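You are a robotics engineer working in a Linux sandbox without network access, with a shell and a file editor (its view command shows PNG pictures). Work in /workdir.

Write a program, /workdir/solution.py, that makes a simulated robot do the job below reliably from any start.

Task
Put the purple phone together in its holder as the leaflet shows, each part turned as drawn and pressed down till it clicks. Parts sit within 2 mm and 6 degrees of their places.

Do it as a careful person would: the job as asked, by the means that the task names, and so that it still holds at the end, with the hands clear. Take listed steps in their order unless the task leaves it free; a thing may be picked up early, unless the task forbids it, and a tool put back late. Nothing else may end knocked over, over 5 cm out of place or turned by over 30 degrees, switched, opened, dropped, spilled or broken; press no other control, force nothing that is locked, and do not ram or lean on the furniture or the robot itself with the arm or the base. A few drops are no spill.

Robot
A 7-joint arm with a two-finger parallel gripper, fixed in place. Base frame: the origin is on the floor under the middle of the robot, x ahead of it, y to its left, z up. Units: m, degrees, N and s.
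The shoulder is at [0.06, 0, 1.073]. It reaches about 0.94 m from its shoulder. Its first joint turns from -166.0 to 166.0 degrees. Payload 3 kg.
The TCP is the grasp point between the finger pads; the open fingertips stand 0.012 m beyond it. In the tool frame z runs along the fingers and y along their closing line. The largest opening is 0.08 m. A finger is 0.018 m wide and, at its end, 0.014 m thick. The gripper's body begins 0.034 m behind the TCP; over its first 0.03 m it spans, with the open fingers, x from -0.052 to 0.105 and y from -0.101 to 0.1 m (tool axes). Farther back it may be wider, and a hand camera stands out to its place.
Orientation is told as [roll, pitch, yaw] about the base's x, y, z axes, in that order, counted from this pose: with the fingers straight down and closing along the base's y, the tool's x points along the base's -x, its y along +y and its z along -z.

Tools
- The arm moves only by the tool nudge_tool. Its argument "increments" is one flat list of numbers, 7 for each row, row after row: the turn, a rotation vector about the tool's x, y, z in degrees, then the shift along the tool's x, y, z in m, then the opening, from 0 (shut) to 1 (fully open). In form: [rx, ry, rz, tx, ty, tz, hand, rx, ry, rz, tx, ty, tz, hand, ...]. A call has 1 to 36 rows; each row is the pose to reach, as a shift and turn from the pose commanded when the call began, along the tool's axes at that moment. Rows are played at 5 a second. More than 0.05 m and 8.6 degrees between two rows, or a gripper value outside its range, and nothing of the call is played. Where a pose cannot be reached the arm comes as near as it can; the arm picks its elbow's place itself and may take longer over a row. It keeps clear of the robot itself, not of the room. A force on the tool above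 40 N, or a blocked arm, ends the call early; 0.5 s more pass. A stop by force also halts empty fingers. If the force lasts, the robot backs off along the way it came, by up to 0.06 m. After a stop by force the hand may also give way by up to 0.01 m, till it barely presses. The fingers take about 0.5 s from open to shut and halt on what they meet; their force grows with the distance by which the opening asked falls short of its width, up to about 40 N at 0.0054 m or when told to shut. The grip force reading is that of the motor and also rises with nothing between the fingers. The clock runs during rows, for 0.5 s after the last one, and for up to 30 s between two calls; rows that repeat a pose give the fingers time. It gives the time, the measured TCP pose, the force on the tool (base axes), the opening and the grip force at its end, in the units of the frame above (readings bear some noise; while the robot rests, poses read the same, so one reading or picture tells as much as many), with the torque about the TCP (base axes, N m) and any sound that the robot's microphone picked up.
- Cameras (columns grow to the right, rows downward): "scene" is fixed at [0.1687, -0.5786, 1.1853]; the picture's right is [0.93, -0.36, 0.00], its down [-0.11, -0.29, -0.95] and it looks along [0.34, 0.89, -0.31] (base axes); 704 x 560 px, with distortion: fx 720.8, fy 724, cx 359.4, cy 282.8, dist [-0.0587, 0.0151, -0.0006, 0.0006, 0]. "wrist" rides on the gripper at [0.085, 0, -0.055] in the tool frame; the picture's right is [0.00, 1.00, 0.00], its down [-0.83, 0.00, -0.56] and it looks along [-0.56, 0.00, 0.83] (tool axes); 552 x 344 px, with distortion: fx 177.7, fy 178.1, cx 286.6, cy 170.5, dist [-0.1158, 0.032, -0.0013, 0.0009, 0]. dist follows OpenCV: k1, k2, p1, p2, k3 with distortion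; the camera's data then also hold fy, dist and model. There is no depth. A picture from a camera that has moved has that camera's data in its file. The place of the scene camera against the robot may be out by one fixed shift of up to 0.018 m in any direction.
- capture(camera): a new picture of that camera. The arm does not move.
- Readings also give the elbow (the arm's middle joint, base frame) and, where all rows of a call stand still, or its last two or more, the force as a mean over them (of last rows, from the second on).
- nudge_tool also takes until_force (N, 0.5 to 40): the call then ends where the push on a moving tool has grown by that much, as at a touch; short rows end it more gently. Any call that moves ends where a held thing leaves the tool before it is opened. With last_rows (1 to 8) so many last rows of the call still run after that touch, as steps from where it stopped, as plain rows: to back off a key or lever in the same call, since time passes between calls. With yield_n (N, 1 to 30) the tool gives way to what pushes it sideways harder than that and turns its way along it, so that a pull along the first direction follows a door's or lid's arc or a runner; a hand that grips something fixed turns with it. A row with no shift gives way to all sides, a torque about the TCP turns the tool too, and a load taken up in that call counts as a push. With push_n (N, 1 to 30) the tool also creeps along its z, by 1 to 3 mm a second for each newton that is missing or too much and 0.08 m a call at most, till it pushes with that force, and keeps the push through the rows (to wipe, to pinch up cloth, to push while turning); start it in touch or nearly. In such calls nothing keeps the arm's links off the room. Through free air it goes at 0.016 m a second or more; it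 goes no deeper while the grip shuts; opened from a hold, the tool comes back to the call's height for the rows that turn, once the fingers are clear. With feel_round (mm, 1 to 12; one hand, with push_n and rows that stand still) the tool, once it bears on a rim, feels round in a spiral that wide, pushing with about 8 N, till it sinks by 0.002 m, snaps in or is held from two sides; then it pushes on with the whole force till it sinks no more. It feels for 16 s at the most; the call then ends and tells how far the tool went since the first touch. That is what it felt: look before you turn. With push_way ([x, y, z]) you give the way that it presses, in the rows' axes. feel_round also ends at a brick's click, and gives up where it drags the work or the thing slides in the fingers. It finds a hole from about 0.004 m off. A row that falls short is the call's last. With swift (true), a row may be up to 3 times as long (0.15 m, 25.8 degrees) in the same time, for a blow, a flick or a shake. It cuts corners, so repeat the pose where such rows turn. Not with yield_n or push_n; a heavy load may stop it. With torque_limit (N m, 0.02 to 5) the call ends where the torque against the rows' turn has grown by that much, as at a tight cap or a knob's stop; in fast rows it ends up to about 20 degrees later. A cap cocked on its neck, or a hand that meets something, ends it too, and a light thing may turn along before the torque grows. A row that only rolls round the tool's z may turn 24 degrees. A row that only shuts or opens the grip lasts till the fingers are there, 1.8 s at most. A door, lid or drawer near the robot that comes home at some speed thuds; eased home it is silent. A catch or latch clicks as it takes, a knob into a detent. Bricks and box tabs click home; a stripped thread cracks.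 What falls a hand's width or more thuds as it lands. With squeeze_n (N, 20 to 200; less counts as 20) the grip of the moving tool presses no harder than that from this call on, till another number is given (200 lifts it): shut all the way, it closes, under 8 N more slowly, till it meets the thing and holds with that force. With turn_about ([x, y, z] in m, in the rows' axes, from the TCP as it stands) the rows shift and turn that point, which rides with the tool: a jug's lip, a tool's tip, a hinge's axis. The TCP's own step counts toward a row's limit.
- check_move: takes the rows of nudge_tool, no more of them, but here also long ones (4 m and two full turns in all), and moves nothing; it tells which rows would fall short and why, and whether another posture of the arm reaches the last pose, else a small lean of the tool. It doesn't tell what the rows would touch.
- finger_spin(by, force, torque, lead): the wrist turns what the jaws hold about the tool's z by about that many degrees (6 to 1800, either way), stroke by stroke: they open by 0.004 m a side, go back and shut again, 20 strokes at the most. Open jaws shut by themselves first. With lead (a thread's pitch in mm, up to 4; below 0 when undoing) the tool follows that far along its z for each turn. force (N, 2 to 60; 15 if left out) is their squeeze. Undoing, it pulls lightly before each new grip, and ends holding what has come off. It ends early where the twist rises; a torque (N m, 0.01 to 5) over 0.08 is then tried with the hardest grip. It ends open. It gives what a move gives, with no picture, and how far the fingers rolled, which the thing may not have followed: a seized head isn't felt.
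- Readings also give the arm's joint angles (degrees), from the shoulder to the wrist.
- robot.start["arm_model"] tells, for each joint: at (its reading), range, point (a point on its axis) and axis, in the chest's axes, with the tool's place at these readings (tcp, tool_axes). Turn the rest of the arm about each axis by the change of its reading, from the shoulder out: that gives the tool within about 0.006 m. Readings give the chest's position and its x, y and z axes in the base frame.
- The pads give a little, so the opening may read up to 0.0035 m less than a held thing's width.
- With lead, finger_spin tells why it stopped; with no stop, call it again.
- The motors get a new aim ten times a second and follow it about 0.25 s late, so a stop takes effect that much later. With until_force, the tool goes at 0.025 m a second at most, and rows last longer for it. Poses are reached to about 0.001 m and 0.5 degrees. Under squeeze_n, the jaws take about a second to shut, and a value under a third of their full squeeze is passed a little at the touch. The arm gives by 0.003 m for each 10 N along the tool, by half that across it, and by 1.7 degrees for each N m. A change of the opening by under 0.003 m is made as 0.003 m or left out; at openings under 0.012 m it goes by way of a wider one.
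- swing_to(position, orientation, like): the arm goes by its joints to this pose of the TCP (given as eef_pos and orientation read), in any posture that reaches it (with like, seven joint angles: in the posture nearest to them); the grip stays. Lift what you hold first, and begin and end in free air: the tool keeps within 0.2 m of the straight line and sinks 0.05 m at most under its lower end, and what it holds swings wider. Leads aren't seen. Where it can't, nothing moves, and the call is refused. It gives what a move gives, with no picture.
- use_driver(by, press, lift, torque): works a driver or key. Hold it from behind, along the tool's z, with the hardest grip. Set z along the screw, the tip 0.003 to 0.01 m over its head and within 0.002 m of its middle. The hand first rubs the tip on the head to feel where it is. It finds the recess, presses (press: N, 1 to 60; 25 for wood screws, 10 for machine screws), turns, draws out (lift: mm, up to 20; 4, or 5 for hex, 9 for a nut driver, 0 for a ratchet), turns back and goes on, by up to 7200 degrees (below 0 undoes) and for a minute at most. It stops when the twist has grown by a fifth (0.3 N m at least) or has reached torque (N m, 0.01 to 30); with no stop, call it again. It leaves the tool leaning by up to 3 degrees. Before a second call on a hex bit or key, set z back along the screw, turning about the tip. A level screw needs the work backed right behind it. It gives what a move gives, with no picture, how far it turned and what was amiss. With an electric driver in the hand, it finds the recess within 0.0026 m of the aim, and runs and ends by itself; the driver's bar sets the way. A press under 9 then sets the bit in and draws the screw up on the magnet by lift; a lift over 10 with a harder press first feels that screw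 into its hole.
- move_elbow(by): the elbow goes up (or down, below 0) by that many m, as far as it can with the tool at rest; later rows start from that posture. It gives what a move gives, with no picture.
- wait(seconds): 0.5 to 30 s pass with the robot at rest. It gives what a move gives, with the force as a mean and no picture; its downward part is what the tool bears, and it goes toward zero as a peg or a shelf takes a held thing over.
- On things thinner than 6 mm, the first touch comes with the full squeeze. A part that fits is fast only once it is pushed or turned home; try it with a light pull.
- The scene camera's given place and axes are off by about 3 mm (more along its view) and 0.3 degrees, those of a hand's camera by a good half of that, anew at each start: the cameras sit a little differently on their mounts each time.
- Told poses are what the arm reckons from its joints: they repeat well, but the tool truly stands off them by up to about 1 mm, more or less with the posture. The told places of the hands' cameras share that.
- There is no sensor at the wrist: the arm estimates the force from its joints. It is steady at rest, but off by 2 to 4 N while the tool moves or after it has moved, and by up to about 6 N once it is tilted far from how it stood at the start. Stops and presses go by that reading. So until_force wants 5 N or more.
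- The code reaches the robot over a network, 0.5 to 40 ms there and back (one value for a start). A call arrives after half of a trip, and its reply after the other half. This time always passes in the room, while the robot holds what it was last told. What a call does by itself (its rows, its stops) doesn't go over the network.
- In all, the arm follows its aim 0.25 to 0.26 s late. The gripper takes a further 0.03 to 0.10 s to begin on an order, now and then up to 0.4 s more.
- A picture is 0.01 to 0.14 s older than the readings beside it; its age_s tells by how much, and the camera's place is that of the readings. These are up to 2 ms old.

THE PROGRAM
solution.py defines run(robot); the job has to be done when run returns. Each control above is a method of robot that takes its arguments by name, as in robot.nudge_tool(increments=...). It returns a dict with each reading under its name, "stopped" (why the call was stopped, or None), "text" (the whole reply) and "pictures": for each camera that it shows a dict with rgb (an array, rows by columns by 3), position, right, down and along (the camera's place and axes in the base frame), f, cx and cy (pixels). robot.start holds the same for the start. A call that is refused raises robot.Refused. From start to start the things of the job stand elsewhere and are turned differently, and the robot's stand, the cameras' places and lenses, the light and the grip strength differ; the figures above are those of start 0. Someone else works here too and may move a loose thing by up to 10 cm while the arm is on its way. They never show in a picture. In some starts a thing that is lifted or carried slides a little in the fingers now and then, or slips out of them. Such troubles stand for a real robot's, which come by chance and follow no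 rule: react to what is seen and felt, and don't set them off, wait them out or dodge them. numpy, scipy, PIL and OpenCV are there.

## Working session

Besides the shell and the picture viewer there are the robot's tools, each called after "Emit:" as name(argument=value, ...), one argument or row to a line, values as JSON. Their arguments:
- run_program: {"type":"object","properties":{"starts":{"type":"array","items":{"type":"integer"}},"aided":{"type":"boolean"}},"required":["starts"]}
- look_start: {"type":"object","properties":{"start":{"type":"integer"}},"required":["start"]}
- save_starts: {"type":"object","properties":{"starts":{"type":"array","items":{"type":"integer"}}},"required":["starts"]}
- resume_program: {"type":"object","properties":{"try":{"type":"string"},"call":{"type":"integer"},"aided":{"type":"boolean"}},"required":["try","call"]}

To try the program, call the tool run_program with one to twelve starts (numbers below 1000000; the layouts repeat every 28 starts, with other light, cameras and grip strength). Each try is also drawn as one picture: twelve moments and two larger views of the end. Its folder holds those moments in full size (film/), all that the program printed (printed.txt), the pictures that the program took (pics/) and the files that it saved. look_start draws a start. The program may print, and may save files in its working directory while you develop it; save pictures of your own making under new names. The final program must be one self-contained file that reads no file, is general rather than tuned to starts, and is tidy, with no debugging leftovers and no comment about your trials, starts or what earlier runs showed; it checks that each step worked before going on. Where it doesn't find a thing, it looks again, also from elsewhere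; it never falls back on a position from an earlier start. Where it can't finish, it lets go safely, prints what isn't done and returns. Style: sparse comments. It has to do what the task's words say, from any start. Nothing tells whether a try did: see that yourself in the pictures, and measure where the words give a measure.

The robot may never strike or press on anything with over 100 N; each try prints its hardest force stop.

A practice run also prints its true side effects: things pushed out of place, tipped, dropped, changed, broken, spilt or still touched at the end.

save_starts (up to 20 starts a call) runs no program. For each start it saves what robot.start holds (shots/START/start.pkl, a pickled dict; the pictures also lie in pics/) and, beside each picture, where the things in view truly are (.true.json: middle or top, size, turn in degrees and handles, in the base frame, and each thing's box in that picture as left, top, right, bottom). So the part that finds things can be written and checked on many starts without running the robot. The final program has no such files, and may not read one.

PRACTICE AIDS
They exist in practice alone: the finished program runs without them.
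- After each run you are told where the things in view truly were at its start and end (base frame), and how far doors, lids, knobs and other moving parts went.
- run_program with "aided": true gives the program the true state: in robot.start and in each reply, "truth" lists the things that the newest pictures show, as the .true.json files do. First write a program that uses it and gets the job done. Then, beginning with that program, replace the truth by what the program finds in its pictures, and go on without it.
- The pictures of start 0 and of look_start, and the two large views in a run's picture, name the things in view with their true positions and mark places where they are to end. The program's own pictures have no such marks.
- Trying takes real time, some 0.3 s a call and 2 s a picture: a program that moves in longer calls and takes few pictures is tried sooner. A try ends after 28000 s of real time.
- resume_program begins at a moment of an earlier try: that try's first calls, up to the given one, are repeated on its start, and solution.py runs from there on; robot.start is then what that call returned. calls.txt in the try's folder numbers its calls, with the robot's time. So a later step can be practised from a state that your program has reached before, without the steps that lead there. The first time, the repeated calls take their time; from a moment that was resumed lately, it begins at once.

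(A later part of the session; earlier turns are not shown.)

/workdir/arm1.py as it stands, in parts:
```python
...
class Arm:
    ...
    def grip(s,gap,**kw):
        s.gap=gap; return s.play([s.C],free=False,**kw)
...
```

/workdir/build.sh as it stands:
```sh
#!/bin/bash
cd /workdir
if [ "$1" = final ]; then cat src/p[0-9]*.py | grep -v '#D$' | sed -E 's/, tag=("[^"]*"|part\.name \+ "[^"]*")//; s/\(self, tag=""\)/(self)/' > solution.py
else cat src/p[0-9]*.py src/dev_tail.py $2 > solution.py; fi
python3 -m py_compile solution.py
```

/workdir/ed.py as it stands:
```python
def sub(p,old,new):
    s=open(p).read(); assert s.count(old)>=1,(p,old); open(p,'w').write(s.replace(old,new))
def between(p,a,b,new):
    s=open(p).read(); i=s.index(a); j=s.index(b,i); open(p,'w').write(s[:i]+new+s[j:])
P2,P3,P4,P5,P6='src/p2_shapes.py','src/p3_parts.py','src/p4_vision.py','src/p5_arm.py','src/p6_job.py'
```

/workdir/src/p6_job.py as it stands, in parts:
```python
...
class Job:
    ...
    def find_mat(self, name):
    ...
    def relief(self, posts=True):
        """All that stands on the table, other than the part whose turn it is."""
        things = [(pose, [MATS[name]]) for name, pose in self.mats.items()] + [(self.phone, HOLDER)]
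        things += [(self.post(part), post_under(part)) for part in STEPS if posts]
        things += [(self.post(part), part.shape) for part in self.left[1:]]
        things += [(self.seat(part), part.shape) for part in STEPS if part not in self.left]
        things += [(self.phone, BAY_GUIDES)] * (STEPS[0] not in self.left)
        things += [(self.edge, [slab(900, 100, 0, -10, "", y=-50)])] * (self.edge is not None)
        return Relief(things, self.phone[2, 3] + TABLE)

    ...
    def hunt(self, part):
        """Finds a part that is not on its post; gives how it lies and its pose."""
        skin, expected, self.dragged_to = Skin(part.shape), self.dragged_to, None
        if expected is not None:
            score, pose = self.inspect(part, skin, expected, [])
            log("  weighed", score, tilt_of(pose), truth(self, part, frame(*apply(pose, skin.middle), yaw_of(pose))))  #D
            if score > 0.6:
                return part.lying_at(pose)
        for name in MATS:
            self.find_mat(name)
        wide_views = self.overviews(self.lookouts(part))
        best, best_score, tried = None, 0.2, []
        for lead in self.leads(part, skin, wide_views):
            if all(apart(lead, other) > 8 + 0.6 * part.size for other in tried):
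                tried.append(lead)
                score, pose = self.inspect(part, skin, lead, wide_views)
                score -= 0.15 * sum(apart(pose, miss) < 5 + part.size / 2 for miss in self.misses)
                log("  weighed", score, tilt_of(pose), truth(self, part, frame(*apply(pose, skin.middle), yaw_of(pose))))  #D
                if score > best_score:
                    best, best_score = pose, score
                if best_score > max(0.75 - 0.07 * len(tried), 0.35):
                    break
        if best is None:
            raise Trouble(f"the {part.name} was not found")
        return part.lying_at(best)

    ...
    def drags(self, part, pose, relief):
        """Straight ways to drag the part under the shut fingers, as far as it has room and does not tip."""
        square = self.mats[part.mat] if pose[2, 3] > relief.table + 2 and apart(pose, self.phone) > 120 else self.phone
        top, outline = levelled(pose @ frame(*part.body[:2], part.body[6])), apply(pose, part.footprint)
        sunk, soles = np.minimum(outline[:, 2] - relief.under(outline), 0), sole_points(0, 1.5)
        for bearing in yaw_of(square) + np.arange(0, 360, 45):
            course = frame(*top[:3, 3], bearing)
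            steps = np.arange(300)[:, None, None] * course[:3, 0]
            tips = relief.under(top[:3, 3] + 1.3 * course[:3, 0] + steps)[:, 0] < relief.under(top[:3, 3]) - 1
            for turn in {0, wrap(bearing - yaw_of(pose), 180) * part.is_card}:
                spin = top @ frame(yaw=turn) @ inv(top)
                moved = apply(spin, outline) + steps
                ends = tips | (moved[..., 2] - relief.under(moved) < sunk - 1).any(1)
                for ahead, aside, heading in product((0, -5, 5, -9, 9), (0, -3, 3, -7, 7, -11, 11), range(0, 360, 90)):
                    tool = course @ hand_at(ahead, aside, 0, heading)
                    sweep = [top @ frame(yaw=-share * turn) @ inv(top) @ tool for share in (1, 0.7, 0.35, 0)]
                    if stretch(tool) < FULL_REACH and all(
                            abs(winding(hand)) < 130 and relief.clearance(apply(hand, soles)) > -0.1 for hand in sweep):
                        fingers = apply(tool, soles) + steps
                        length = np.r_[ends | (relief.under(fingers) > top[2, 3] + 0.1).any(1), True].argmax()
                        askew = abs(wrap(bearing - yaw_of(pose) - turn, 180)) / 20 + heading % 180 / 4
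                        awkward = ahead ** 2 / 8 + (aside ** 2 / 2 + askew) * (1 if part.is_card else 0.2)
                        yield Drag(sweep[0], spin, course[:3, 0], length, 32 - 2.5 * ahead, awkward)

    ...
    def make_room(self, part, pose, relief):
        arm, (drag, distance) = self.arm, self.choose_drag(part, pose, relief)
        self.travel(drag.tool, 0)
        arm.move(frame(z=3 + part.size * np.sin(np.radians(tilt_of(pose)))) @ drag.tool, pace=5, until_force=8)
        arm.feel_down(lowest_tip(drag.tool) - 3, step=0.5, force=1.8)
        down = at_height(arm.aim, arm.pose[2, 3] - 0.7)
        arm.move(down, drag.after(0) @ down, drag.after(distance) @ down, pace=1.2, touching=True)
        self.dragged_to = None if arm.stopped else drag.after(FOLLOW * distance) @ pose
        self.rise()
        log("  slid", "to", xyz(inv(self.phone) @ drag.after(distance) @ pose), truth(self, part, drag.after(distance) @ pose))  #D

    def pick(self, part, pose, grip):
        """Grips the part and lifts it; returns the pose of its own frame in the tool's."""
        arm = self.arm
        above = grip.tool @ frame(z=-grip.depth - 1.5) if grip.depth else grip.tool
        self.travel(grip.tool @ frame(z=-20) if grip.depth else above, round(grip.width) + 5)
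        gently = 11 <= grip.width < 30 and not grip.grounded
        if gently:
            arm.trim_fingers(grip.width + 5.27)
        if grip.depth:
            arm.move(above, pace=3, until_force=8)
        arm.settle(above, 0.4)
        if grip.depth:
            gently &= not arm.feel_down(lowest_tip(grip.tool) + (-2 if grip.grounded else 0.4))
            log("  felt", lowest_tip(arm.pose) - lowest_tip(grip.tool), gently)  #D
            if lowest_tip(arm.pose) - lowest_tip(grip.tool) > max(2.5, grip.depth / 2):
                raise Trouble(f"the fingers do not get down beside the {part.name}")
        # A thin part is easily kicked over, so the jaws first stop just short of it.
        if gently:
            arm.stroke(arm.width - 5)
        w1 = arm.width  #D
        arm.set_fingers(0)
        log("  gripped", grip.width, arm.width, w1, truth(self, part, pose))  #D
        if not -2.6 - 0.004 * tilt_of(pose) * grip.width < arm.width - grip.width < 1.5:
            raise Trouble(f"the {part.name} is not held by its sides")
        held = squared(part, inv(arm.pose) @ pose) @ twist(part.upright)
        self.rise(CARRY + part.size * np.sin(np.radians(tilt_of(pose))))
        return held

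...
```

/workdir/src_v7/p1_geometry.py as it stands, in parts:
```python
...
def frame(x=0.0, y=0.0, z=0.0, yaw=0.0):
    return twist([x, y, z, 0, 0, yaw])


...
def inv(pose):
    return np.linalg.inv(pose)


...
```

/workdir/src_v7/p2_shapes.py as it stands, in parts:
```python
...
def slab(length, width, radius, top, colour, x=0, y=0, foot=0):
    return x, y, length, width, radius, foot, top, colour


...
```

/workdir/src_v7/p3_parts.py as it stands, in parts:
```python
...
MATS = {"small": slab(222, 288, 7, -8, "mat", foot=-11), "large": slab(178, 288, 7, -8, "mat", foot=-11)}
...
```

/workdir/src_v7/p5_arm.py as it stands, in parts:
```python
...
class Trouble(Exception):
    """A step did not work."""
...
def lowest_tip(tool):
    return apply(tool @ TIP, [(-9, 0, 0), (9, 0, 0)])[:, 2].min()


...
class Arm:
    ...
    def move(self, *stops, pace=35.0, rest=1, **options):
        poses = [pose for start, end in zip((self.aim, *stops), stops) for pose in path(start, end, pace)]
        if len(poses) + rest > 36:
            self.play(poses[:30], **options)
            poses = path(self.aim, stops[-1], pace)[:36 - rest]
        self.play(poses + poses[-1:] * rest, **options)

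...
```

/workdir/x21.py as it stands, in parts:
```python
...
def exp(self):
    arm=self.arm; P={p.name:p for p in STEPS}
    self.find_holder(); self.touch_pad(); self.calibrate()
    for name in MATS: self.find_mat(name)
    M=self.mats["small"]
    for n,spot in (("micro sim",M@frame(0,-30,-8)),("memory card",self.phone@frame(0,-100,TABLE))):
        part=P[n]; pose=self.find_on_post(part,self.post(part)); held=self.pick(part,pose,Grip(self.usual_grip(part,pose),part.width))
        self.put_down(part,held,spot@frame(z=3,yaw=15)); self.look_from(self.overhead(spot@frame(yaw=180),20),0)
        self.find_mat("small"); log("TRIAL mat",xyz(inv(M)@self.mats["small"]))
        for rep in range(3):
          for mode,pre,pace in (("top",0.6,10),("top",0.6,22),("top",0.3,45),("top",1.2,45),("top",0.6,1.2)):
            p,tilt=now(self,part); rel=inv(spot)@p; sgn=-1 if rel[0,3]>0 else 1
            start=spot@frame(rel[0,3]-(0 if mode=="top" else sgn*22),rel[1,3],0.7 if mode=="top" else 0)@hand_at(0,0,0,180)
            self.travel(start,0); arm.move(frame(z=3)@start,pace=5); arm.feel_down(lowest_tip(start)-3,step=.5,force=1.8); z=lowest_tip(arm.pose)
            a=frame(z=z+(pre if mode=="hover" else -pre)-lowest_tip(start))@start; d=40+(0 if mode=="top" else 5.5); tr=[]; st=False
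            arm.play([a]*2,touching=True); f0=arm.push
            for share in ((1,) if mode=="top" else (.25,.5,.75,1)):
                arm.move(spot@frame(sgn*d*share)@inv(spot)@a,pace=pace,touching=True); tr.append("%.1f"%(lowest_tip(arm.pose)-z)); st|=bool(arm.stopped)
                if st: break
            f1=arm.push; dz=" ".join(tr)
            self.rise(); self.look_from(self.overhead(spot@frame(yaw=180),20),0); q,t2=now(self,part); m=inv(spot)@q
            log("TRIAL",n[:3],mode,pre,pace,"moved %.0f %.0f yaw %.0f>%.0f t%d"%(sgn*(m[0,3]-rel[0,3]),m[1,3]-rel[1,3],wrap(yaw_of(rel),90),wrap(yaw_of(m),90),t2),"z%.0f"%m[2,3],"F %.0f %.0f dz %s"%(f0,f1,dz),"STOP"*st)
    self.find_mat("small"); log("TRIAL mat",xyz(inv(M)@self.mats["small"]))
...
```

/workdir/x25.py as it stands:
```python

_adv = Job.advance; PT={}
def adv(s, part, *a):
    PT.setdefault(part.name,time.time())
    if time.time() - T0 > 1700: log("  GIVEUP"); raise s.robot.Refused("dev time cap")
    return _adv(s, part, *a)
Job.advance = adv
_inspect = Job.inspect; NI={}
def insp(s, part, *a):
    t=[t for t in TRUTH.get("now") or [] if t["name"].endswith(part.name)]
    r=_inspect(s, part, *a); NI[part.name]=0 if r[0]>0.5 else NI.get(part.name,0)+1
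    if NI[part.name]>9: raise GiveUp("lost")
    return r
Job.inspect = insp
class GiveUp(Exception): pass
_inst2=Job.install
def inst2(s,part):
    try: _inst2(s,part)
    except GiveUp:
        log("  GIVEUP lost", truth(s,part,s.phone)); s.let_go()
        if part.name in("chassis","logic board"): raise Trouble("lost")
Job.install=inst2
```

```bash
cd /workdir; for s in 0 2 3 7; do echo == $s; grep -E "edge|TOUCH|OVER|END|CRASH" runs/065_start$s/log.txt | cut -c1-170; done; cat runs/065*/log.txt | grep DRAG | python3 -c "
import sys,numpy as np,collections
D=collections.defaultdict(list)
for l in sys.stdin:
    w=l.split()[2:]; D[tuple(w[:3])].append(list(map(float,w[3:])))
for k in sorted(D):
    a=np.array(D[k]); print(k,len(a),np.sort(a[:,0]).round(2),'stops',a[:,4].sum(),'z0',a[:,6].mean().round(2),'dz',a[:,7].mean().round(2))
"
```

```text
== 0
  63   edge -239.0 21.71 3.2
  67 TOUCH -2.0:-2.0/-1 -1.5:-1.3/-1 -1.0:-1.3/-1 -0.5:-1.0/-3 0.0:-1.0/-3 0.5:-0.9/-5 1.0:-1.0/-7 1.5:-1.0/-7 2.0:-1.0/-9 2.5:-1.0/-9
  80 OVER 5 4.39 T<-0.3 -0.4 -0.2 y2 t0> next cover 4.5
  91 OVER 5 5.09 T<1.0 0.7 -0.2 y0 t0> next cover 4.5
  93 OVER lost stopped in row 6: the force on the tool passed its limit at 40 N (the readings are from after the stop); the commanded pose is now the measured one
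== 2
  52   edge -239.5 22.87 2.31
  56 TOUCH -2.0:-2.5/-1 -1.5:-2.4/-1 -1.0:-1.6/-1 -0.5:-1.3/0 0.0:-0.2/-0 0.5:-0.1/-0 1.0:-0.1/-2 1.5:-0.1/-4 2.0:-0.1/-5 2.5:-0.1/-6
  72 OVER 5 4.6 T<3.5 1.7 -0.6 y-9 t7> next cover 4.5
  75 OVER lost stopped in row 6: the force on the tool passed its limit at 40 N (the readings are from after the stop); the commanded pose is now the measured one
== 3
  58   edge -239.0 28.33 3.64
  61 TOUCH -2.0:-2.5/-1 -1.5:-1.9/-1 -1.0:-1.2/-2 -0.5:-1.2/-2 0.0:-1.3/-5 0.5:-1.3/-5 1.0:-1.3/-7 1.5:-1.3/-8 2.0:-1.2/-11 2.5:-1.2/-11
  69 OVER lost stopped in row 5: the force on the tool passed its limit at 40 N (the readings are from after the stop); the commanded pose is now the measured one
== 7
  55   edge -239.0 23.08 2.98
  59 TOUCH -2.0:-2.0/-1 -1.5:-2.0/-1 -1.0:-0.9/-1 -0.5:-0.9/-1 0.0:-0.6/-5 0.5:-0.6/-5 1.0:-0.5/-8 1.5:-0.5/-8 2.0:-0.5/-8 2.5:-0.5/-10
  76 OVER 5 5.33 T<-0.9 -0.3 -0.3 y0 t0> next cover 4.5
  84 OVER 5 5.2 T<-1.5 -1.0 -0.3 y2 t0> next cover 4.5
  98 OVER 5.5 5.49 T<1.0 -0.6 -0.3 y2 t0> next cover 5
 110 OVER 5.5 5.7 T<0.8 -0.8 -0.3 y2 t0> next cover 4.5
 126 OVER 5.5 5.65 T<-0.5 -0.5 -0.3 y2 t0> next cover 4
 136 OVER 5.5 5.19 T<-0.1 -1.0 -0.3 y1 t0> next cover 4
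 146 OVER 6 6.24 T<-1.1 -1.1 -0.3 y1 t0> next cover 4.5
 160 OVER 6 5.95 T<-1.5 0.2 -0.3 y1 t0> next cover 4
 178 OVER 6.5 6.45 T<-1.3 -1.1 -0.3 y1 t0> next cover 4.5
 189 OVER 7 7.26 T<-1.4 -0.0 -0.3 y2 t0> next cover 4.5
 197 OVER 7.5 7.54 T<-1.7 -0.3 -0.3 y2 t0> next cover 4.5
 205 OVER 8 8.11 T<-1.6 -1.1 -0.3 y3 t0> next cover 4.5
('-0.3', '0', '0.6') 17 [-0.01  0.    0.    0.    0.    0.    0.    0.    0.03  0.03  0.04  0.04
  0.04  0.04  0.05  0.06  0.06] stops 0.0 z0 -0.37 dz 0.21
('-0.3', '0', '1.2') 12 [-0.04  0.    0.    0.    0.02  0.02  0.04  0.04  0.04  0.04  0.05  0.06] stops 0.0 z0 -0.27 dz 0.08
('-0.3', '3', '0.6') 3 [0.   0.02 0.03] stops 0.0 z0 -0.43 dz 0.23
('-0.3', '3', '1.2') 10 [ 0.    0.    0.   -0.    0.02  0.03  0.03  0.05  0.07  0.07] stops 0.0 z0 -0.33 dz 0.27
('0.0', '0', '0.6') 10 [0.   0.   0.   0.02 0.03 0.03 0.04 0.05 0.07 0.11] stops 0.0 z0 -0.36 dz 0.13
('0.0', '0', '1.2') 17 [0.   0.   0.   0.02 0.03 0.03 0.03 0.03 0.03 0.04 0.04 0.04 0.05 0.06
 0.07 0.09 0.13] stops 0.0 z0 -0.34 dz -0.09
('0.0', '3', '0.6') 8 [0.   0.03 0.03 0.05 0.05 0.06 0.07 0.11] stops 0.0 z0 -0.39 dz 0.0
('0.0', '3', '1.2') 9 [0.   0.   0.03 0.03 0.03 0.03 0.04 0.05 0.05] stops 0.0 z0 -0.37 dz 0.01
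('0.3', '0', '0.6') 9 [0.   0.04 0.04 0.04 0.08 0.12 0.18 0.2  0.81] stops 0.0 z0 -0.29 dz -0.39
('0.3', '0', '1.2') 18 [-0.01  0.03  0.04  0.05  0.05  0.05  0.06  0.06  0.06  0.07  0.07  0.07
  0.07  0.28  0.51  0.58  0.71  0.72] stops 0.0 z0 -0.38 dz -0.14
('0.3', '3', '0.6') 6 [0.   0.04 0.04 0.05 0.07 0.07] stops 0.0 z0 -0.33 dz -0.25
('0.3', '3', '1.2') 11 [0.   0.03 0.04 0.06 0.08 0.09 0.09 0.11 0.41 0.55 0.64] stops 0.0 z0 -0.35 dz -0.24
('0.7', '0', '0.6') 21 [0.   0.21 0.3  0.53 0.56 0.63 0.68 0.68 0.71 0.71 0.73 0.74 0.74 0.75
 0.76 0.76 0.79 0.79 0.79 0.81 0.82] stops 0.0 z0 -0.3 dz -0.09
('0.7', '0', '1.2') 14 [0.04 0.07 0.55 0.58 0.59 0.61 0.64 0.64 0.65 0.68 0.68 0.71 0.71 0.75] stops 0.0 z0 -0.34 dz -0.15
('0.7', '3', '0.6') 8 [0.4  0.65 0.74 0.77 0.79 0.79 0.8  0.86] stops 0.0 z0 -0.29 dz -0.05
('0.7', '3', '1.2') 7 [0.04 0.58 0.64 0.64 0.66 0.66 0.67] stops 0.0 z0 -0.41 dz 0.01
```

```bash
cd /workdir
cat > t37.py <<'E'
from ed import *
sub(P6,'arm.pose[2, 3] - 0.7)','arm.pose[2, 3] - 1)')
sub(P6,'pace=1.2, touching=True)','pace=0.7, touching=True)')
sub(P6,'32 - 2.5 * ahead','36 - 2.8 * ahead')
sub(P6,'top[:3, 3] + 1.3 * course','top[:3, 3] + 1.7 * course')
sub(P6,'slab(900, 100, 0, -10, "", y=-50)','slab(900, 100, 0, -10, "", y=-51)')
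sub(P6,'''            if lowest_tip(arm.pose) - lowest_tip(grip.tool) > max(2.5, grip.depth / 2):
                raise Trouble(f"the fingers do not get down beside the {part.name}")
''','''            if lowest_tip(arm.pose) - lowest_tip(grip.tool) > (1 if part.is_card else max(2.5, grip.depth / 2)):
                raise Trouble(f"the fingers do not get down beside the {part.name}")
            if part.is_card and gently:  # right up to the edge that it overhangs
                arm.move(arm.aim @ frame(np.clip((inv(arm.pose) @ pose)[0, 3], -2, 2)), pace=1, touching=True)
''')
sub(P6,'''        if expected is not None:
            score,''','''        self.find_mat("small")
        if expected is not None:
            score,''')
sub(P6,'''        for name in MATS:
            self.find_mat(name)
        wide_views =''','''        self.find_mat("large")
        wide_views =''')
E
python3 t37.py; ./build.sh dev x25.py
```

```text
(no output)
```

Emit:
run_program(
  starts=[112,113,114,115,116,117,118,119,120,121,122,123],
  aided=true,
)

```text
start 112: the program ran to its end; ended at 1109 s after 890 calls; force stops 1, the hardest at 40 N; side effects: none; picture: runs/066_start112/film.png
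truly, at the start (base frame, m): phone chassis middle [0.483, 0.607, 0.755], turned -93.0 degrees; logic board middle [0.577, 0.601, 0.753], turned -93.0 degrees; port board middle [0.617, 0.216, 0.753], turned -85.0 degrees; selfie camera middle [0.622, 0.163, 0.753], turned -85.0 degrees; ear speaker middle [0.626, 0.109, 0.753], turned -85.0 degrees; headphone module middle [0.63, 0.055, 0.753], turned -85.0 degrees; speaker block middle [0.567, 0.212, 0.754], turned -85.0 degrees; coin motor middle [0.572, 0.158, 0.753], turned -85.0 degrees; wide camera middle [0.576, 0.105, 0.753], turned -85.0 degrees; zoom camera middle [0.581, 0.051, 0.753], turned -85.0 degrees; square shield middle [0.516, 0.208, 0.752], turned -85.0 degrees; long shield middle [0.52, 0.154, 0.752], turned -85.0 degrees; micro sim middle [0.524, 0.1, 0.751], turned -85.0 degrees; memory card middle [0.529, 0.047, 0.751], turned -85.0 degrees; link board middle [0.464, 0.204, 0.752], turned -85.0 degrees; pouch battery middle [0.681, 0.194, 0.753], turned -85.0 degrees
truly, at the end (base frame, m): phone chassis middle [0.625, 0.359, 0.758], turned -90.0 degrees; back shell middle [0.625, 0.359, 0.761], turned -91.0 degrees; camera bezel middle [0.614, 0.403, 0.764], turned -90.0 degrees; large parts rest middle [0.575, 0.601, 0.748], turned -93.0 degrees; phone leaflet middle [0.893, 0.279, 0.873], turned -98.0 degrees; small parts rest middle [0.578, 0.132, 0.748], turned -85.0 degrees; port cover middle [0.685, 0.75, 0.754], turned 0.0 degrees; power bank top middle [0.6, 0.778, 0.756], turned -90.0 degrees; plus plate middle [0.515, 0.778, 0.752], turned -90.0 degrees

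start 113: the program ran to its end; ended at 1085 s after 891 calls; force stops 0; side effects: none; picture: runs/066_start113/film.png
truly, at the start (base frame, m): phone chassis middle [0.473, 0.525, 0.755], turned -95.0 degrees; logic board middle [0.567, 0.516, 0.753], turned -95.0 degrees; port board middle [0.652, 0.129, 0.753], turned -86.0 degrees; selfie camera middle [0.656, 0.076, 0.753], turned -86.0 degrees; ear speaker middle [0.66, 0.022, 0.753], turned -86.0 degrees; headphone module middle [0.665, -0.032, 0.753], turned -86.0 degrees; speaker block middle [0.602, 0.126, 0.754], turned -86.0 degrees; coin motor middle [0.606, 0.072, 0.753], turned -86.0 degrees; wide camera middle [0.611, 0.018, 0.753], turned -86.0 degrees; zoom camera middle [0.615, -0.036, 0.753], turned -86.0 degrees; square shield middle [0.55, 0.121, 0.752], turned -86.0 degrees; long shield middle [0.555, 0.068, 0.752], turned -86.0 degrees; micro sim middle [0.559, 0.014, 0.751], turned -86.0 degrees; memory card middle [0.563, -0.04, 0.751], turned -86.0 degrees; link board middle [0.499, 0.117, 0.752], turned -86.0 degrees; pouch battery middle [0.716, 0.107, 0.753], turned -86.0 degrees
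truly, at the end (base frame, m): phone chassis middle [0.625, 0.31, 0.758], turned -90.0 degrees; back shell middle [0.625, 0.31, 0.761], turned -90.0 degrees; camera bezel middle [0.614, 0.353, 0.764], turned -90.0 degrees; large parts rest middle [0.565, 0.517, 0.748], turned -95.0 degrees; phone leaflet middle [0.902, 0.228, 0.873], turned -94.0 degrees; small parts rest middle [0.612, 0.044, 0.748], turned -86.0 degrees; port cover middle [0.685, 0.7, 0.754], turned 0.0 degrees; power bank top middle [0.6, 0.728, 0.756], turned -90.0 degrees; plus plate middle [0.515, 0.728, 0.752], turned -90.0 degrees

start 114: the program ran to its end; ended at 1544 s after 1104 calls; force stops 0; side effects: none; picture: runs/066_start114/film.png
truly, at the start (base frame, m): phone chassis middle [0.064, 0.657, 0.755], turned -36.0 degrees; logic board middle [0.12, 0.733, 0.753], turned -36.0 degrees; port board middle [0.42, 0.491, 0.753], turned -40.0 degrees; selfie camera middle [0.461, 0.456, 0.753], turned -40.0 degrees; ear speaker middle [0.503, 0.422, 0.753], turned -40.0 degrees; headphone module middle [0.545, 0.387, 0.753], turned -40.0 degrees; speaker block middle [0.388, 0.452, 0.754], turned -40.0 degrees; coin motor middle [0.43, 0.418, 0.753], turned -40.0 degrees; wide camera middle [0.471, 0.383, 0.753], turned -40.0 degrees; zoom camera middle [0.513, 0.349, 0.753], turned -40.0 degrees; square shield middle [0.355, 0.412, 0.752], turned -40.0 degrees; long shield middle [0.396, 0.377, 0.752], turned -40.0 degrees; micro sim middle [0.438, 0.343, 0.751], turned -40.0 degrees; memory card middle [0.48, 0.309, 0.751], turned -40.0 degrees; link board middle [0.322, 0.372, 0.752], turned -40.0 degrees; pouch battery middle [0.48, 0.521, 0.753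], turned -40.0 degrees
truly, at the end (base frame, m): phone chassis middle [0.293, 0.591, 0.758], turned -45.0 degrees; back shell middle [0.293, 0.59, 0.762], turned -43.0 degrees; camera bezel middle [0.254, 0.612, 0.766], turned -44.0 degrees; large parts rest middle [0.119, 0.731, 0.748], turned -36.0 degrees; phone leaflet middle [0.446, 0.847, 0.873], turned -53.0 degrees; small parts rest middle [0.453, 0.403, 0.748], turned -40.0 degrees; port cover middle [0.06, 0.909, 0.754], turned 45.0 degrees; power bank top middle [-0.02, 0.868, 0.756], turned -45.0 degrees; plus plate middle [-0.08, 0.808, 0.752], turned -45.0 degrees

start 115: the program ran to its end; ended at 1064 s after 860 calls; force stops 0; side effects: none; picture: runs/066_start115/film.png
truly, at the start (base frame, m): phone chassis middle [0.499, 0.538, 0.755], turned -88.0 degrees; logic board middle [0.593, 0.541, 0.753], turned -88.0 degrees; port board middle [0.621, 0.145, 0.753], turned -97.0 degrees; selfie camera middle [0.615, 0.092, 0.753], turned -97.0 degrees; ear speaker middle [0.609, 0.038, 0.753], turned -97.0 degrees; headphone module middle [0.603, -0.016, 0.753], turned -97.0 degrees; speaker block middle [0.572, 0.151, 0.754], turned -97.0 degrees; coin motor middle [0.565, 0.097, 0.753], turned -97.0 degrees; wide camera middle [0.559, 0.044, 0.753], turned -97.0 degrees; zoom camera middle [0.553, -0.01, 0.753], turned -97.0 degrees; square shield middle [0.52, 0.157, 0.752], turned -97.0 degrees; long shield middle [0.514, 0.103, 0.752], turned -97.0 degrees; micro sim middle [0.508, 0.05, 0.751], turned -97.0 degrees; memory card middle [0.502, -0.004, 0.751], turned -97.0 degrees; link board middle [0.468, 0.163, 0.752], turned -97.0 degrees; pouch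 battery middle [0.68, 0.112, 0.753], turned -97.0 degrees
truly, at the end (base frame, m): phone chassis middle [0.625, 0.309, 0.758], turned -90.0 degrees; back shell middle [0.625, 0.309, 0.761], turned -90.0 degrees; camera bezel middle [0.615, 0.352, 0.764], turned -91.0 degrees; large parts rest middle [0.591, 0.541, 0.748], turned -88.0 degrees; phone leaflet middle [0.909, 0.242, 0.873], turned -105.0 degrees; small parts rest middle [0.566, 0.07, 0.748], turned -97.0 degrees; port cover middle [0.685, 0.7, 0.754], turned 0.0 degrees; power bank top middle [0.6, 0.728, 0.756], turned -90.0 degrees; plus plate middle [0.515, 0.728, 0.752], turned -90.0 degrees

start 116: the program ran to its end; ended at 1112 s after 909 calls; force stops 1, the hardest at 40 N; side effects: none; picture: runs/066_start116/film.png
truly, at the start (base frame, m): phone chassis middle [-0.002, 0.665, 0.755], turned -37.0 degrees; logic board middle [0.054, 0.74, 0.753], turned -37.0 degrees; port board middle [0.342, 0.496, 0.753], turned -57.0 degrees; selfie camera middle [0.371, 0.451, 0.753], turned -57.0 degrees; ear speaker middle [0.4, 0.406, 0.753], turned -57.0 degrees; headphone module middle [0.43, 0.36, 0.753], turned -57.0 degrees; speaker block middle [0.3, 0.469, 0.754], turned -57.0 degrees; coin motor middle [0.329, 0.424, 0.753], turned -57.0 degrees; wide camera middle [0.358, 0.378, 0.753], turned -57.0 degrees; zoom camera middle [0.388, 0.333, 0.753], turned -57.0 degrees; square shield middle [0.256, 0.441, 0.752], turned -57.0 degrees; long shield middle [0.285, 0.395, 0.752], turned -57.0 degrees; micro sim middle [0.315, 0.35, 0.751], turned -57.0 degrees; memory card middle [0.344, 0.305, 0.751], turned -57.0 degrees; link board middle [0.212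, 0.412, 0.752], turned -57.0 degrees; pouch battery middle [0.408, 0.507, 0.753], turned -57.0 degrees
truly, at the end (base frame, m): phone chassis middle [0.223, 0.591, 0.758], turned -45.0 degrees; back shell middle [0.223, 0.591, 0.761], turned -44.0 degrees; camera bezel middle [0.184, 0.613, 0.765], turned -44.0 degrees; large parts rest middle [0.053, 0.739, 0.748], turned -37.0 degrees; phone leaflet middle [0.385, 0.833, 0.873], turned -37.0 degrees; small parts rest middle [0.347, 0.403, 0.748], turned -57.0 degrees; port cover middle [-0.011, 0.909, 0.754], turned 45.0 degrees; power bank top middle [-0.091, 0.868, 0.756], turned -45.0 degrees; plus plate middle [-0.151, 0.808, 0.752], turned -45.0 degrees

start 117: the program ran to its end; ended at 1456 s after 1132 calls; force stops 1, the hardest at 40 N; side effects: none; picture: runs/066_start117/film.png
truly, at the start (base frame, m): phone chassis middle [0.05, 0.674, 0.755], turned -32.0 degrees; logic board middle [0.099, 0.754, 0.753], turned -32.0 degrees; port board middle [0.353, 0.502, 0.753], turned -45.0 degrees; selfie camera middle [0.39, 0.463, 0.753], turned -45.0 degrees; ear speaker middle [0.428, 0.425, 0.753], turned -45.0 degrees; headphone module middle [0.466, 0.386, 0.753], turned -45.0 degrees; speaker block middle [0.317, 0.467, 0.754], turned -45.0 degrees; coin motor middle [0.355, 0.428, 0.753], turned -45.0 degrees; wide camera middle [0.393, 0.39, 0.753], turned -45.0 degrees; zoom camera middle [0.431, 0.351, 0.753], turned -45.0 degrees; square shield middle [0.28, 0.43, 0.752], turned -45.0 degrees; long shield middle [0.318, 0.392, 0.752], turned -45.0 degrees; micro sim middle [0.356, 0.353, 0.751], turned -45.0 degrees; memory card middle [0.394, 0.315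, 0.751], turned -45.0 degrees; link board middle [0.243, 0.394, 0.752], turned -45.0 degrees; pouch battery middle [0.416, 0.526, 0.753], turned -45.0 degrees
truly, at the end (base frame, m): phone chassis middle [0.258, 0.626, 0.758], turned -45.0 degrees; back shell middle [0.258, 0.626, 0.761], turned -45.0 degrees; camera bezel middle [0.22, 0.648, 0.764], turned -45.0 degrees; large parts rest middle [0.098, 0.752, 0.748], turned -32.0 degrees; phone leaflet middle [0.369, 0.908, 0.873], turned -43.0 degrees; small parts rest middle [0.377, 0.412, 0.748], turned -45.0 degrees; port cover middle [0.025, 0.944, 0.754], turned 45.0 degrees; power bank top middle [-0.055, 0.904, 0.756], turned -45.0 degrees; plus plate middle [-0.115, 0.844, 0.752], turned -45.0 degrees

start 118: the program ran to its end; ended at 1313 s after 1046 calls; force stops 0; side effects: none; picture: runs/066_start118/film.png
truly, at the start (base frame, m): phone chassis middle [0.02, 0.676, 0.755], turned -45.0 degrees; logic board middle [0.087, 0.742, 0.753], turned -45.0 degrees; port board middle [0.379, 0.507, 0.753], turned -45.0 degrees; selfie camera middle [0.417, 0.469, 0.753], turned -45.0 degrees; ear speaker middle [0.455, 0.431, 0.753], turned -45.0 degrees; headphone module middle [0.494, 0.393, 0.753], turned -45.0 degrees; speaker block middle [0.344, 0.471, 0.754], turned -45.0 degrees; coin motor middle [0.382, 0.433, 0.753], turned -45.0 degrees; wide camera middle [0.42, 0.395, 0.753], turned -45.0 degrees; zoom camera middle [0.459, 0.357, 0.753], turned -45.0 degrees; square shield middle [0.307, 0.434, 0.752], turned -45.0 degrees; long shield middle [0.345, 0.396, 0.752], turned -45.0 degrees; micro sim middle [0.384, 0.358, 0.751], turned -45.0 degrees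; memory card middle [0.422, 0.32, 0.751], turned -45.0 degrees; link board middle [0.27, 0.397, 0.752], turned -45.0 degrees; pouch battery middle [0.442, 0.532, 0.753], turned -45.0 degrees
truly, at the end (base frame, m): phone chassis middle [0.258, 0.626, 0.758], turned -45.0 degrees; back shell middle [0.258, 0.626, 0.761], turned -44.0 degrees; camera bezel middle [0.219, 0.648, 0.764], turned -45.0 degrees; large parts rest middle [0.085, 0.741, 0.748], turned -45.0 degrees; phone leaflet middle [0.438, 0.823, 0.873], turned -46.0 degrees; small parts rest middle [0.404, 0.417, 0.748], turned -45.0 degrees; port cover middle [0.025, 0.944, 0.754], turned 45.0 degrees; power bank top middle [-0.055, 0.904, 0.756], turned -45.0 degrees; plus plate middle [-0.115, 0.844, 0.752], turned -45.0 degrees

start 119: the program ran to its end; ended at 1073 s after 860 calls; force stops 0; side effects: none; picture: runs/066_start119/film.png
truly, at the start (base frame, m): phone chassis middle [0.062, 0.706, 0.755], turned -50.0 degrees; logic board middle [0.134, 0.766, 0.753], turned -50.0 degrees; port board middle [0.439, 0.504, 0.753], turned -47.0 degrees; selfie camera middle [0.476, 0.464, 0.753], turned -47.0 degrees; ear speaker middle [0.513, 0.424, 0.753], turned -47.0 degrees; headphone module middle [0.549, 0.385, 0.753], turned -47.0 degrees; speaker block middle [0.403, 0.47, 0.754], turned -47.0 degrees; coin motor middle [0.439, 0.43, 0.753], turned -47.0 degrees; wide camera middle [0.476, 0.39, 0.753], turned -47.0 degrees; zoom camera middle [0.513, 0.351, 0.753], turned -47.0 degrees; square shield middle [0.364, 0.434, 0.752], turned -47.0 degrees; long shield middle [0.401, 0.395, 0.752], turned -47.0 degrees; micro sim middle [0.438, 0.355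, 0.751], turned -47.0 degrees; memory card middle [0.474, 0.315, 0.751], turned -47.0 degrees; link board middle [0.326, 0.399, 0.752], turned -47.0 degrees; pouch battery middle [0.503, 0.526, 0.753], turned -47.0 degrees
truly, at the end (base frame, m): phone chassis middle [0.329, 0.625, 0.758], turned -45.0 degrees; back shell middle [0.329, 0.625, 0.761], turned -45.0 degrees; camera bezel middle [0.291, 0.648, 0.764], turned -45.0 degrees; large parts rest middle [0.133, 0.764, 0.748], turned -50.0 degrees; phone leaflet middle [0.563, 0.807, 0.873], turned -39.0 degrees; small parts rest middle [0.461, 0.413, 0.748], turned -47.0 degrees; port cover middle [0.095, 0.944, 0.754], turned 45.0 degrees; power bank top middle [0.015, 0.904, 0.756], turned -45.0 degrees; plus plate middle [-0.045, 0.844, 0.752], turned -45.0 degrees

start 120: the program ran to its end; ended at 1171 s after 954 calls; force stops 2, the hardest at 40 N; side effects: none; picture: runs/066_start120/film.png
truly, at the start (base frame, m): phone chassis middle [0.004, 0.651, 0.755], turned -36.0 degrees; logic board middle [0.058, 0.728, 0.753], turned -36.0 degrees; port board middle [0.352, 0.505, 0.753], turned -54.0 degrees; selfie camera middle [0.384, 0.461, 0.753], turned -54.0 degrees; ear speaker middle [0.416, 0.418, 0.753], turned -54.0 degrees; headphone module middle [0.448, 0.374, 0.753], turned -54.0 degrees; speaker block middle [0.312, 0.475, 0.754], turned -54.0 degrees; coin motor middle [0.344, 0.431, 0.753], turned -54.0 degrees; wide camera middle [0.376, 0.388, 0.753], turned -54.0 degrees; zoom camera middle [0.408, 0.345, 0.753], turned -54.0 degrees; square shield middle [0.27, 0.444, 0.752], turned -54.0 degrees; long shield middle [0.302, 0.4, 0.752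], turned -54.0 degrees; micro sim middle [0.334, 0.357, 0.751], turned -54.0 degrees; memory card middle [0.366, 0.314, 0.751], turned -54.0 degrees; link board middle [0.228, 0.413, 0.752], turned -54.0 degrees; pouch battery middle [0.418, 0.52, 0.753], turned -54.0 degrees
truly, at the end (base frame, m): phone chassis middle [0.223, 0.59, 0.758], turned -45.0 degrees; back shell middle [0.223, 0.591, 0.761], turned -45.0 degrees; camera bezel middle [0.185, 0.613, 0.764], turned -45.0 degrees; large parts rest middle [0.057, 0.726, 0.748], turned -36.0 degrees; phone leaflet middle [0.342, 0.824, 0.873], turned -45.0 degrees; small parts rest middle [0.363, 0.413, 0.748], turned -53.0 degrees; port cover middle [-0.011, 0.909, 0.754], turned 45.0 degrees; power bank top middle [-0.091, 0.868, 0.756], turned -45.0 degrees; plus plate middle [-0.151, 0.808, 0.752], turned -45.0 degrees

start 121: the program ran to its end; ended at 1535 s after 1187 calls; force stops 0; side effects: none; picture: runs/066_start121/film.png
truly, at the start (base frame, m): phone chassis middle [0.009, 0.674, 0.755], turned -46.0 degrees; logic board middle [0.077, 0.739, 0.753], turned -46.0 degrees; port board middle [0.374, 0.49, 0.753], turned -50.0 degrees; selfie camera middle [0.409, 0.449, 0.753], turned -50.0 degrees; ear speaker middle [0.444, 0.408, 0.753], turned -50.0 degrees; headphone module middle [0.479, 0.367, 0.753], turned -50.0 degrees; speaker block middle [0.336, 0.458, 0.754], turned -50.0 degrees; wide camera middle [0.406, 0.375, 0.753], turned -50.0 degrees; zoom camera middle [0.441, 0.334, 0.753], turned -50.0 degrees; square shield middle [0.296, 0.424, 0.752], turned -50.0 degrees; long shield middle [0.331, 0.383, 0.752], turned -50.0 degrees;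 micro sim middle [0.366, 0.342, 0.751], turned -50.0 degrees; memory card middle [0.401, 0.301, 0.751], turned -50.0 degrees; link board middle [0.257, 0.39, 0.752], turned -50.0 degrees; pouch battery middle [0.439, 0.51, 0.753], turned -50.0 degrees; charging coil middle [0.509, 0.427, 0.752], turned -50.0 degrees
truly, at the end (base frame, m): phone chassis middle [0.258, 0.626, 0.758], turned -45.0 degrees; back shell middle [0.258, 0.626, 0.761], turned -45.0 degrees; camera bezel middle [0.22, 0.648, 0.764], turned 138.0 degrees; large parts rest middle [0.076, 0.738, 0.748], turned -46.0 degrees; phone leaflet middle [0.388, 0.845, 0.873], turned -39.0 degrees; small parts rest middle [0.391, 0.4, 0.748], turned -50.0 degrees; port cover middle [0.025, 0.944, 0.754], turned 45.0 degrees; power bank top middle [-0.055, 0.904, 0.756], turned -45.0 degrees; plus plate middle [-0.115, 0.844, 0.752], turned -45.0 degrees

start 122: the program ran to its end; ended at 1199 s after 947 calls; force stops 1, the hardest at 40 N; side effects: none; picture: runs/066_start122/film.png
truly, at the start (base frame, m): phone chassis middle [0.477, 0.511, 0.755], turned -93.0 degrees; logic board middle [0.571, 0.507, 0.753], turned -93.0 degrees; port board middle [0.639, 0.172, 0.753], turned -85.0 degrees; selfie camera middle [0.643, 0.118, 0.753], turned -85.0 degrees; ear speaker middle [0.648, 0.065, 0.753], turned -85.0 degrees; headphone module middle [0.653, 0.011, 0.753], turned -85.0 degrees; speaker block middle [0.589, 0.168, 0.754], turned -85.0 degrees; coin motor middle [0.594, 0.114, 0.753], turned -85.0 degrees; wide camera middle [0.598, 0.06, 0.753], turned -85.0 degrees; zoom camera middle [0.603, 0.007, 0.753], turned -85.0 degrees; square shield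 middle [0.537, 0.163, 0.752], turned -85.0 degrees; long shield middle [0.542, 0.11, 0.752], turned -85.0 degrees; micro sim middle [0.546, 0.056, 0.751], turned -85.0 degrees; memory card middle [0.551, 0.002, 0.751], turned -85.0 degrees; link board middle [0.485, 0.159, 0.752], turned -85.0 degrees; pouch battery middle [0.703, 0.151, 0.753], turned -85.0 degrees
truly, at the end (base frame, m): phone chassis middle [0.625, 0.309, 0.758], turned -90.0 degrees; back shell middle [0.625, 0.309, 0.761], turned -90.0 degrees; camera bezel middle [0.614, 0.352, 0.764], turned -90.0 degrees; large parts rest middle [0.569, 0.507, 0.748], turned -93.0 degrees; phone leaflet middle [0.924, 0.367, 0.873], turned -89.0 degrees; small parts rest middle [0.6, 0.088, 0.748], turned -85.0 degrees; port cover middle [0.685, 0.7, 0.754], turned 0.0 degrees; power bank top middle [0.6, 0.728, 0.756], turned -90.0 degrees; plus plate middle [0.515, 0.728, 0.752], turned -90.0 degrees

start 123: the program ran to its end; ended at 1203 s after 970 calls; force stops 0; side effects: none; picture: runs/066_start123/film.png
truly, at the start (base frame, m): phone chassis middle [0.468, 0.56, 0.755], turned -89.0 degrees; logic board middle [0.562, 0.562, 0.753], turned -89.0 degrees; port board middle [0.605, 0.218, 0.753], turned -88.0 degrees; selfie camera middle [0.606, 0.164, 0.753], turned -88.0 degrees; ear speaker middle [0.607, 0.11, 0.753], turned -88.0 degrees; headphone module middle [0.609, 0.056, 0.753], turned -88.0 degrees; speaker block middle [0.555, 0.216, 0.754], turned -88.0 degrees; coin motor middle [0.556, 0.162, 0.753], turned -88.0 degrees; wide camera middle [0.557, 0.108, 0.753], turned -88.0 degrees; zoom camera middle [0.559, 0.054, 0.753], turned -88.0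 degrees; square shield middle [0.503, 0.215, 0.752], turned -88.0 degrees; long shield middle [0.504, 0.161, 0.752], turned -88.0 degrees; micro sim middle [0.506, 0.107, 0.751], turned -88.0 degrees; memory card middle [0.507, 0.053, 0.751], turned -88.0 degrees; link board middle [0.451, 0.214, 0.752], turned -88.0 degrees; pouch battery middle [0.667, 0.192, 0.753], turned -88.0 degrees
truly, at the end (base frame, m): phone chassis middle [0.625, 0.36, 0.758], turned -90.0 degrees; back shell middle [0.625, 0.36, 0.761], turned -90.0 degrees; camera bezel middle [0.614, 0.403, 0.764], turned -89.0 degrees; large parts rest middle [0.56, 0.562, 0.748], turned -89.0 degrees; phone leaflet middle [0.881, 0.287, 0.873], turned -97.0 degrees; small parts rest middle [0.561, 0.135, 0.748], turned -88.0 degrees; port cover middle [0.685, 0.75, 0.754], turned 0.0 degrees; power bank top middle [0.6, 0.778, 0.756], turned -90.0 degrees; plus plate middle [0.515, 0.778, 0.752], turned -90.0 degrees
```

```bash
cd /workdir; python3 summ.py 066
```

```text
== runs/066_start112
chassis gave noclick
speaker  gave 40N CLICK
== runs/066_start113
speaker  gave CLICK
== runs/066_start114
pouch ba SLIP@50 27 8 y0 t4 +146t10 g5.5 back7(0 -0 1 y-0 t0) CLICK
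back she noclick ?0 ?0 notfound ?16 ?0 notfound ?12 ?0 notfound ?9 ?0 notfound ?9 GIVEUP
== runs/066_start115
== runs/066_start116
back she 40N gave noclick ?74 CLICK
== runs/066_start117
speaker  gave gave gave CLICK
charging CLICK 40N
back she SLIP@ ?192 g6.2U SLIP@ ?185t7 g6.2 back3() ?192 g6.2U CLICK
== runs/066_start118
chassis SLIP@-165 -106 0 y-0 t14 +179t16 noroom +179t16 slid@-5 -1 4 y0 t0 +202 g2.7 back0(-0 -0 3 y1 t0) noclick
speaker  gave CLICK
long shi gave CLICK
== runs/066_start119
== runs/066_start120
coin mot gave CLICK
speaker  gave 40N gave CLICK
charging 40N CLICK
== runs/066_start121
wide cam SLIP@154 -88 -9 y-5 t0 +170 g3.0 back0(1 -0 1 y89 t0) CLICK
micro si gave CLICK
charging SLIP@265 32 -2 y-4 t0 +225 g3.6U CLICK
camera b SLIP@ ?216 g2.1 back0() gave CLICK
== runs/066_start122
speaker  gave gave gave CLICK
charging CLICK 40N
== runs/066_start123
speaker  gave CLICK
back she ?205 g6.2U gave CLICK
```

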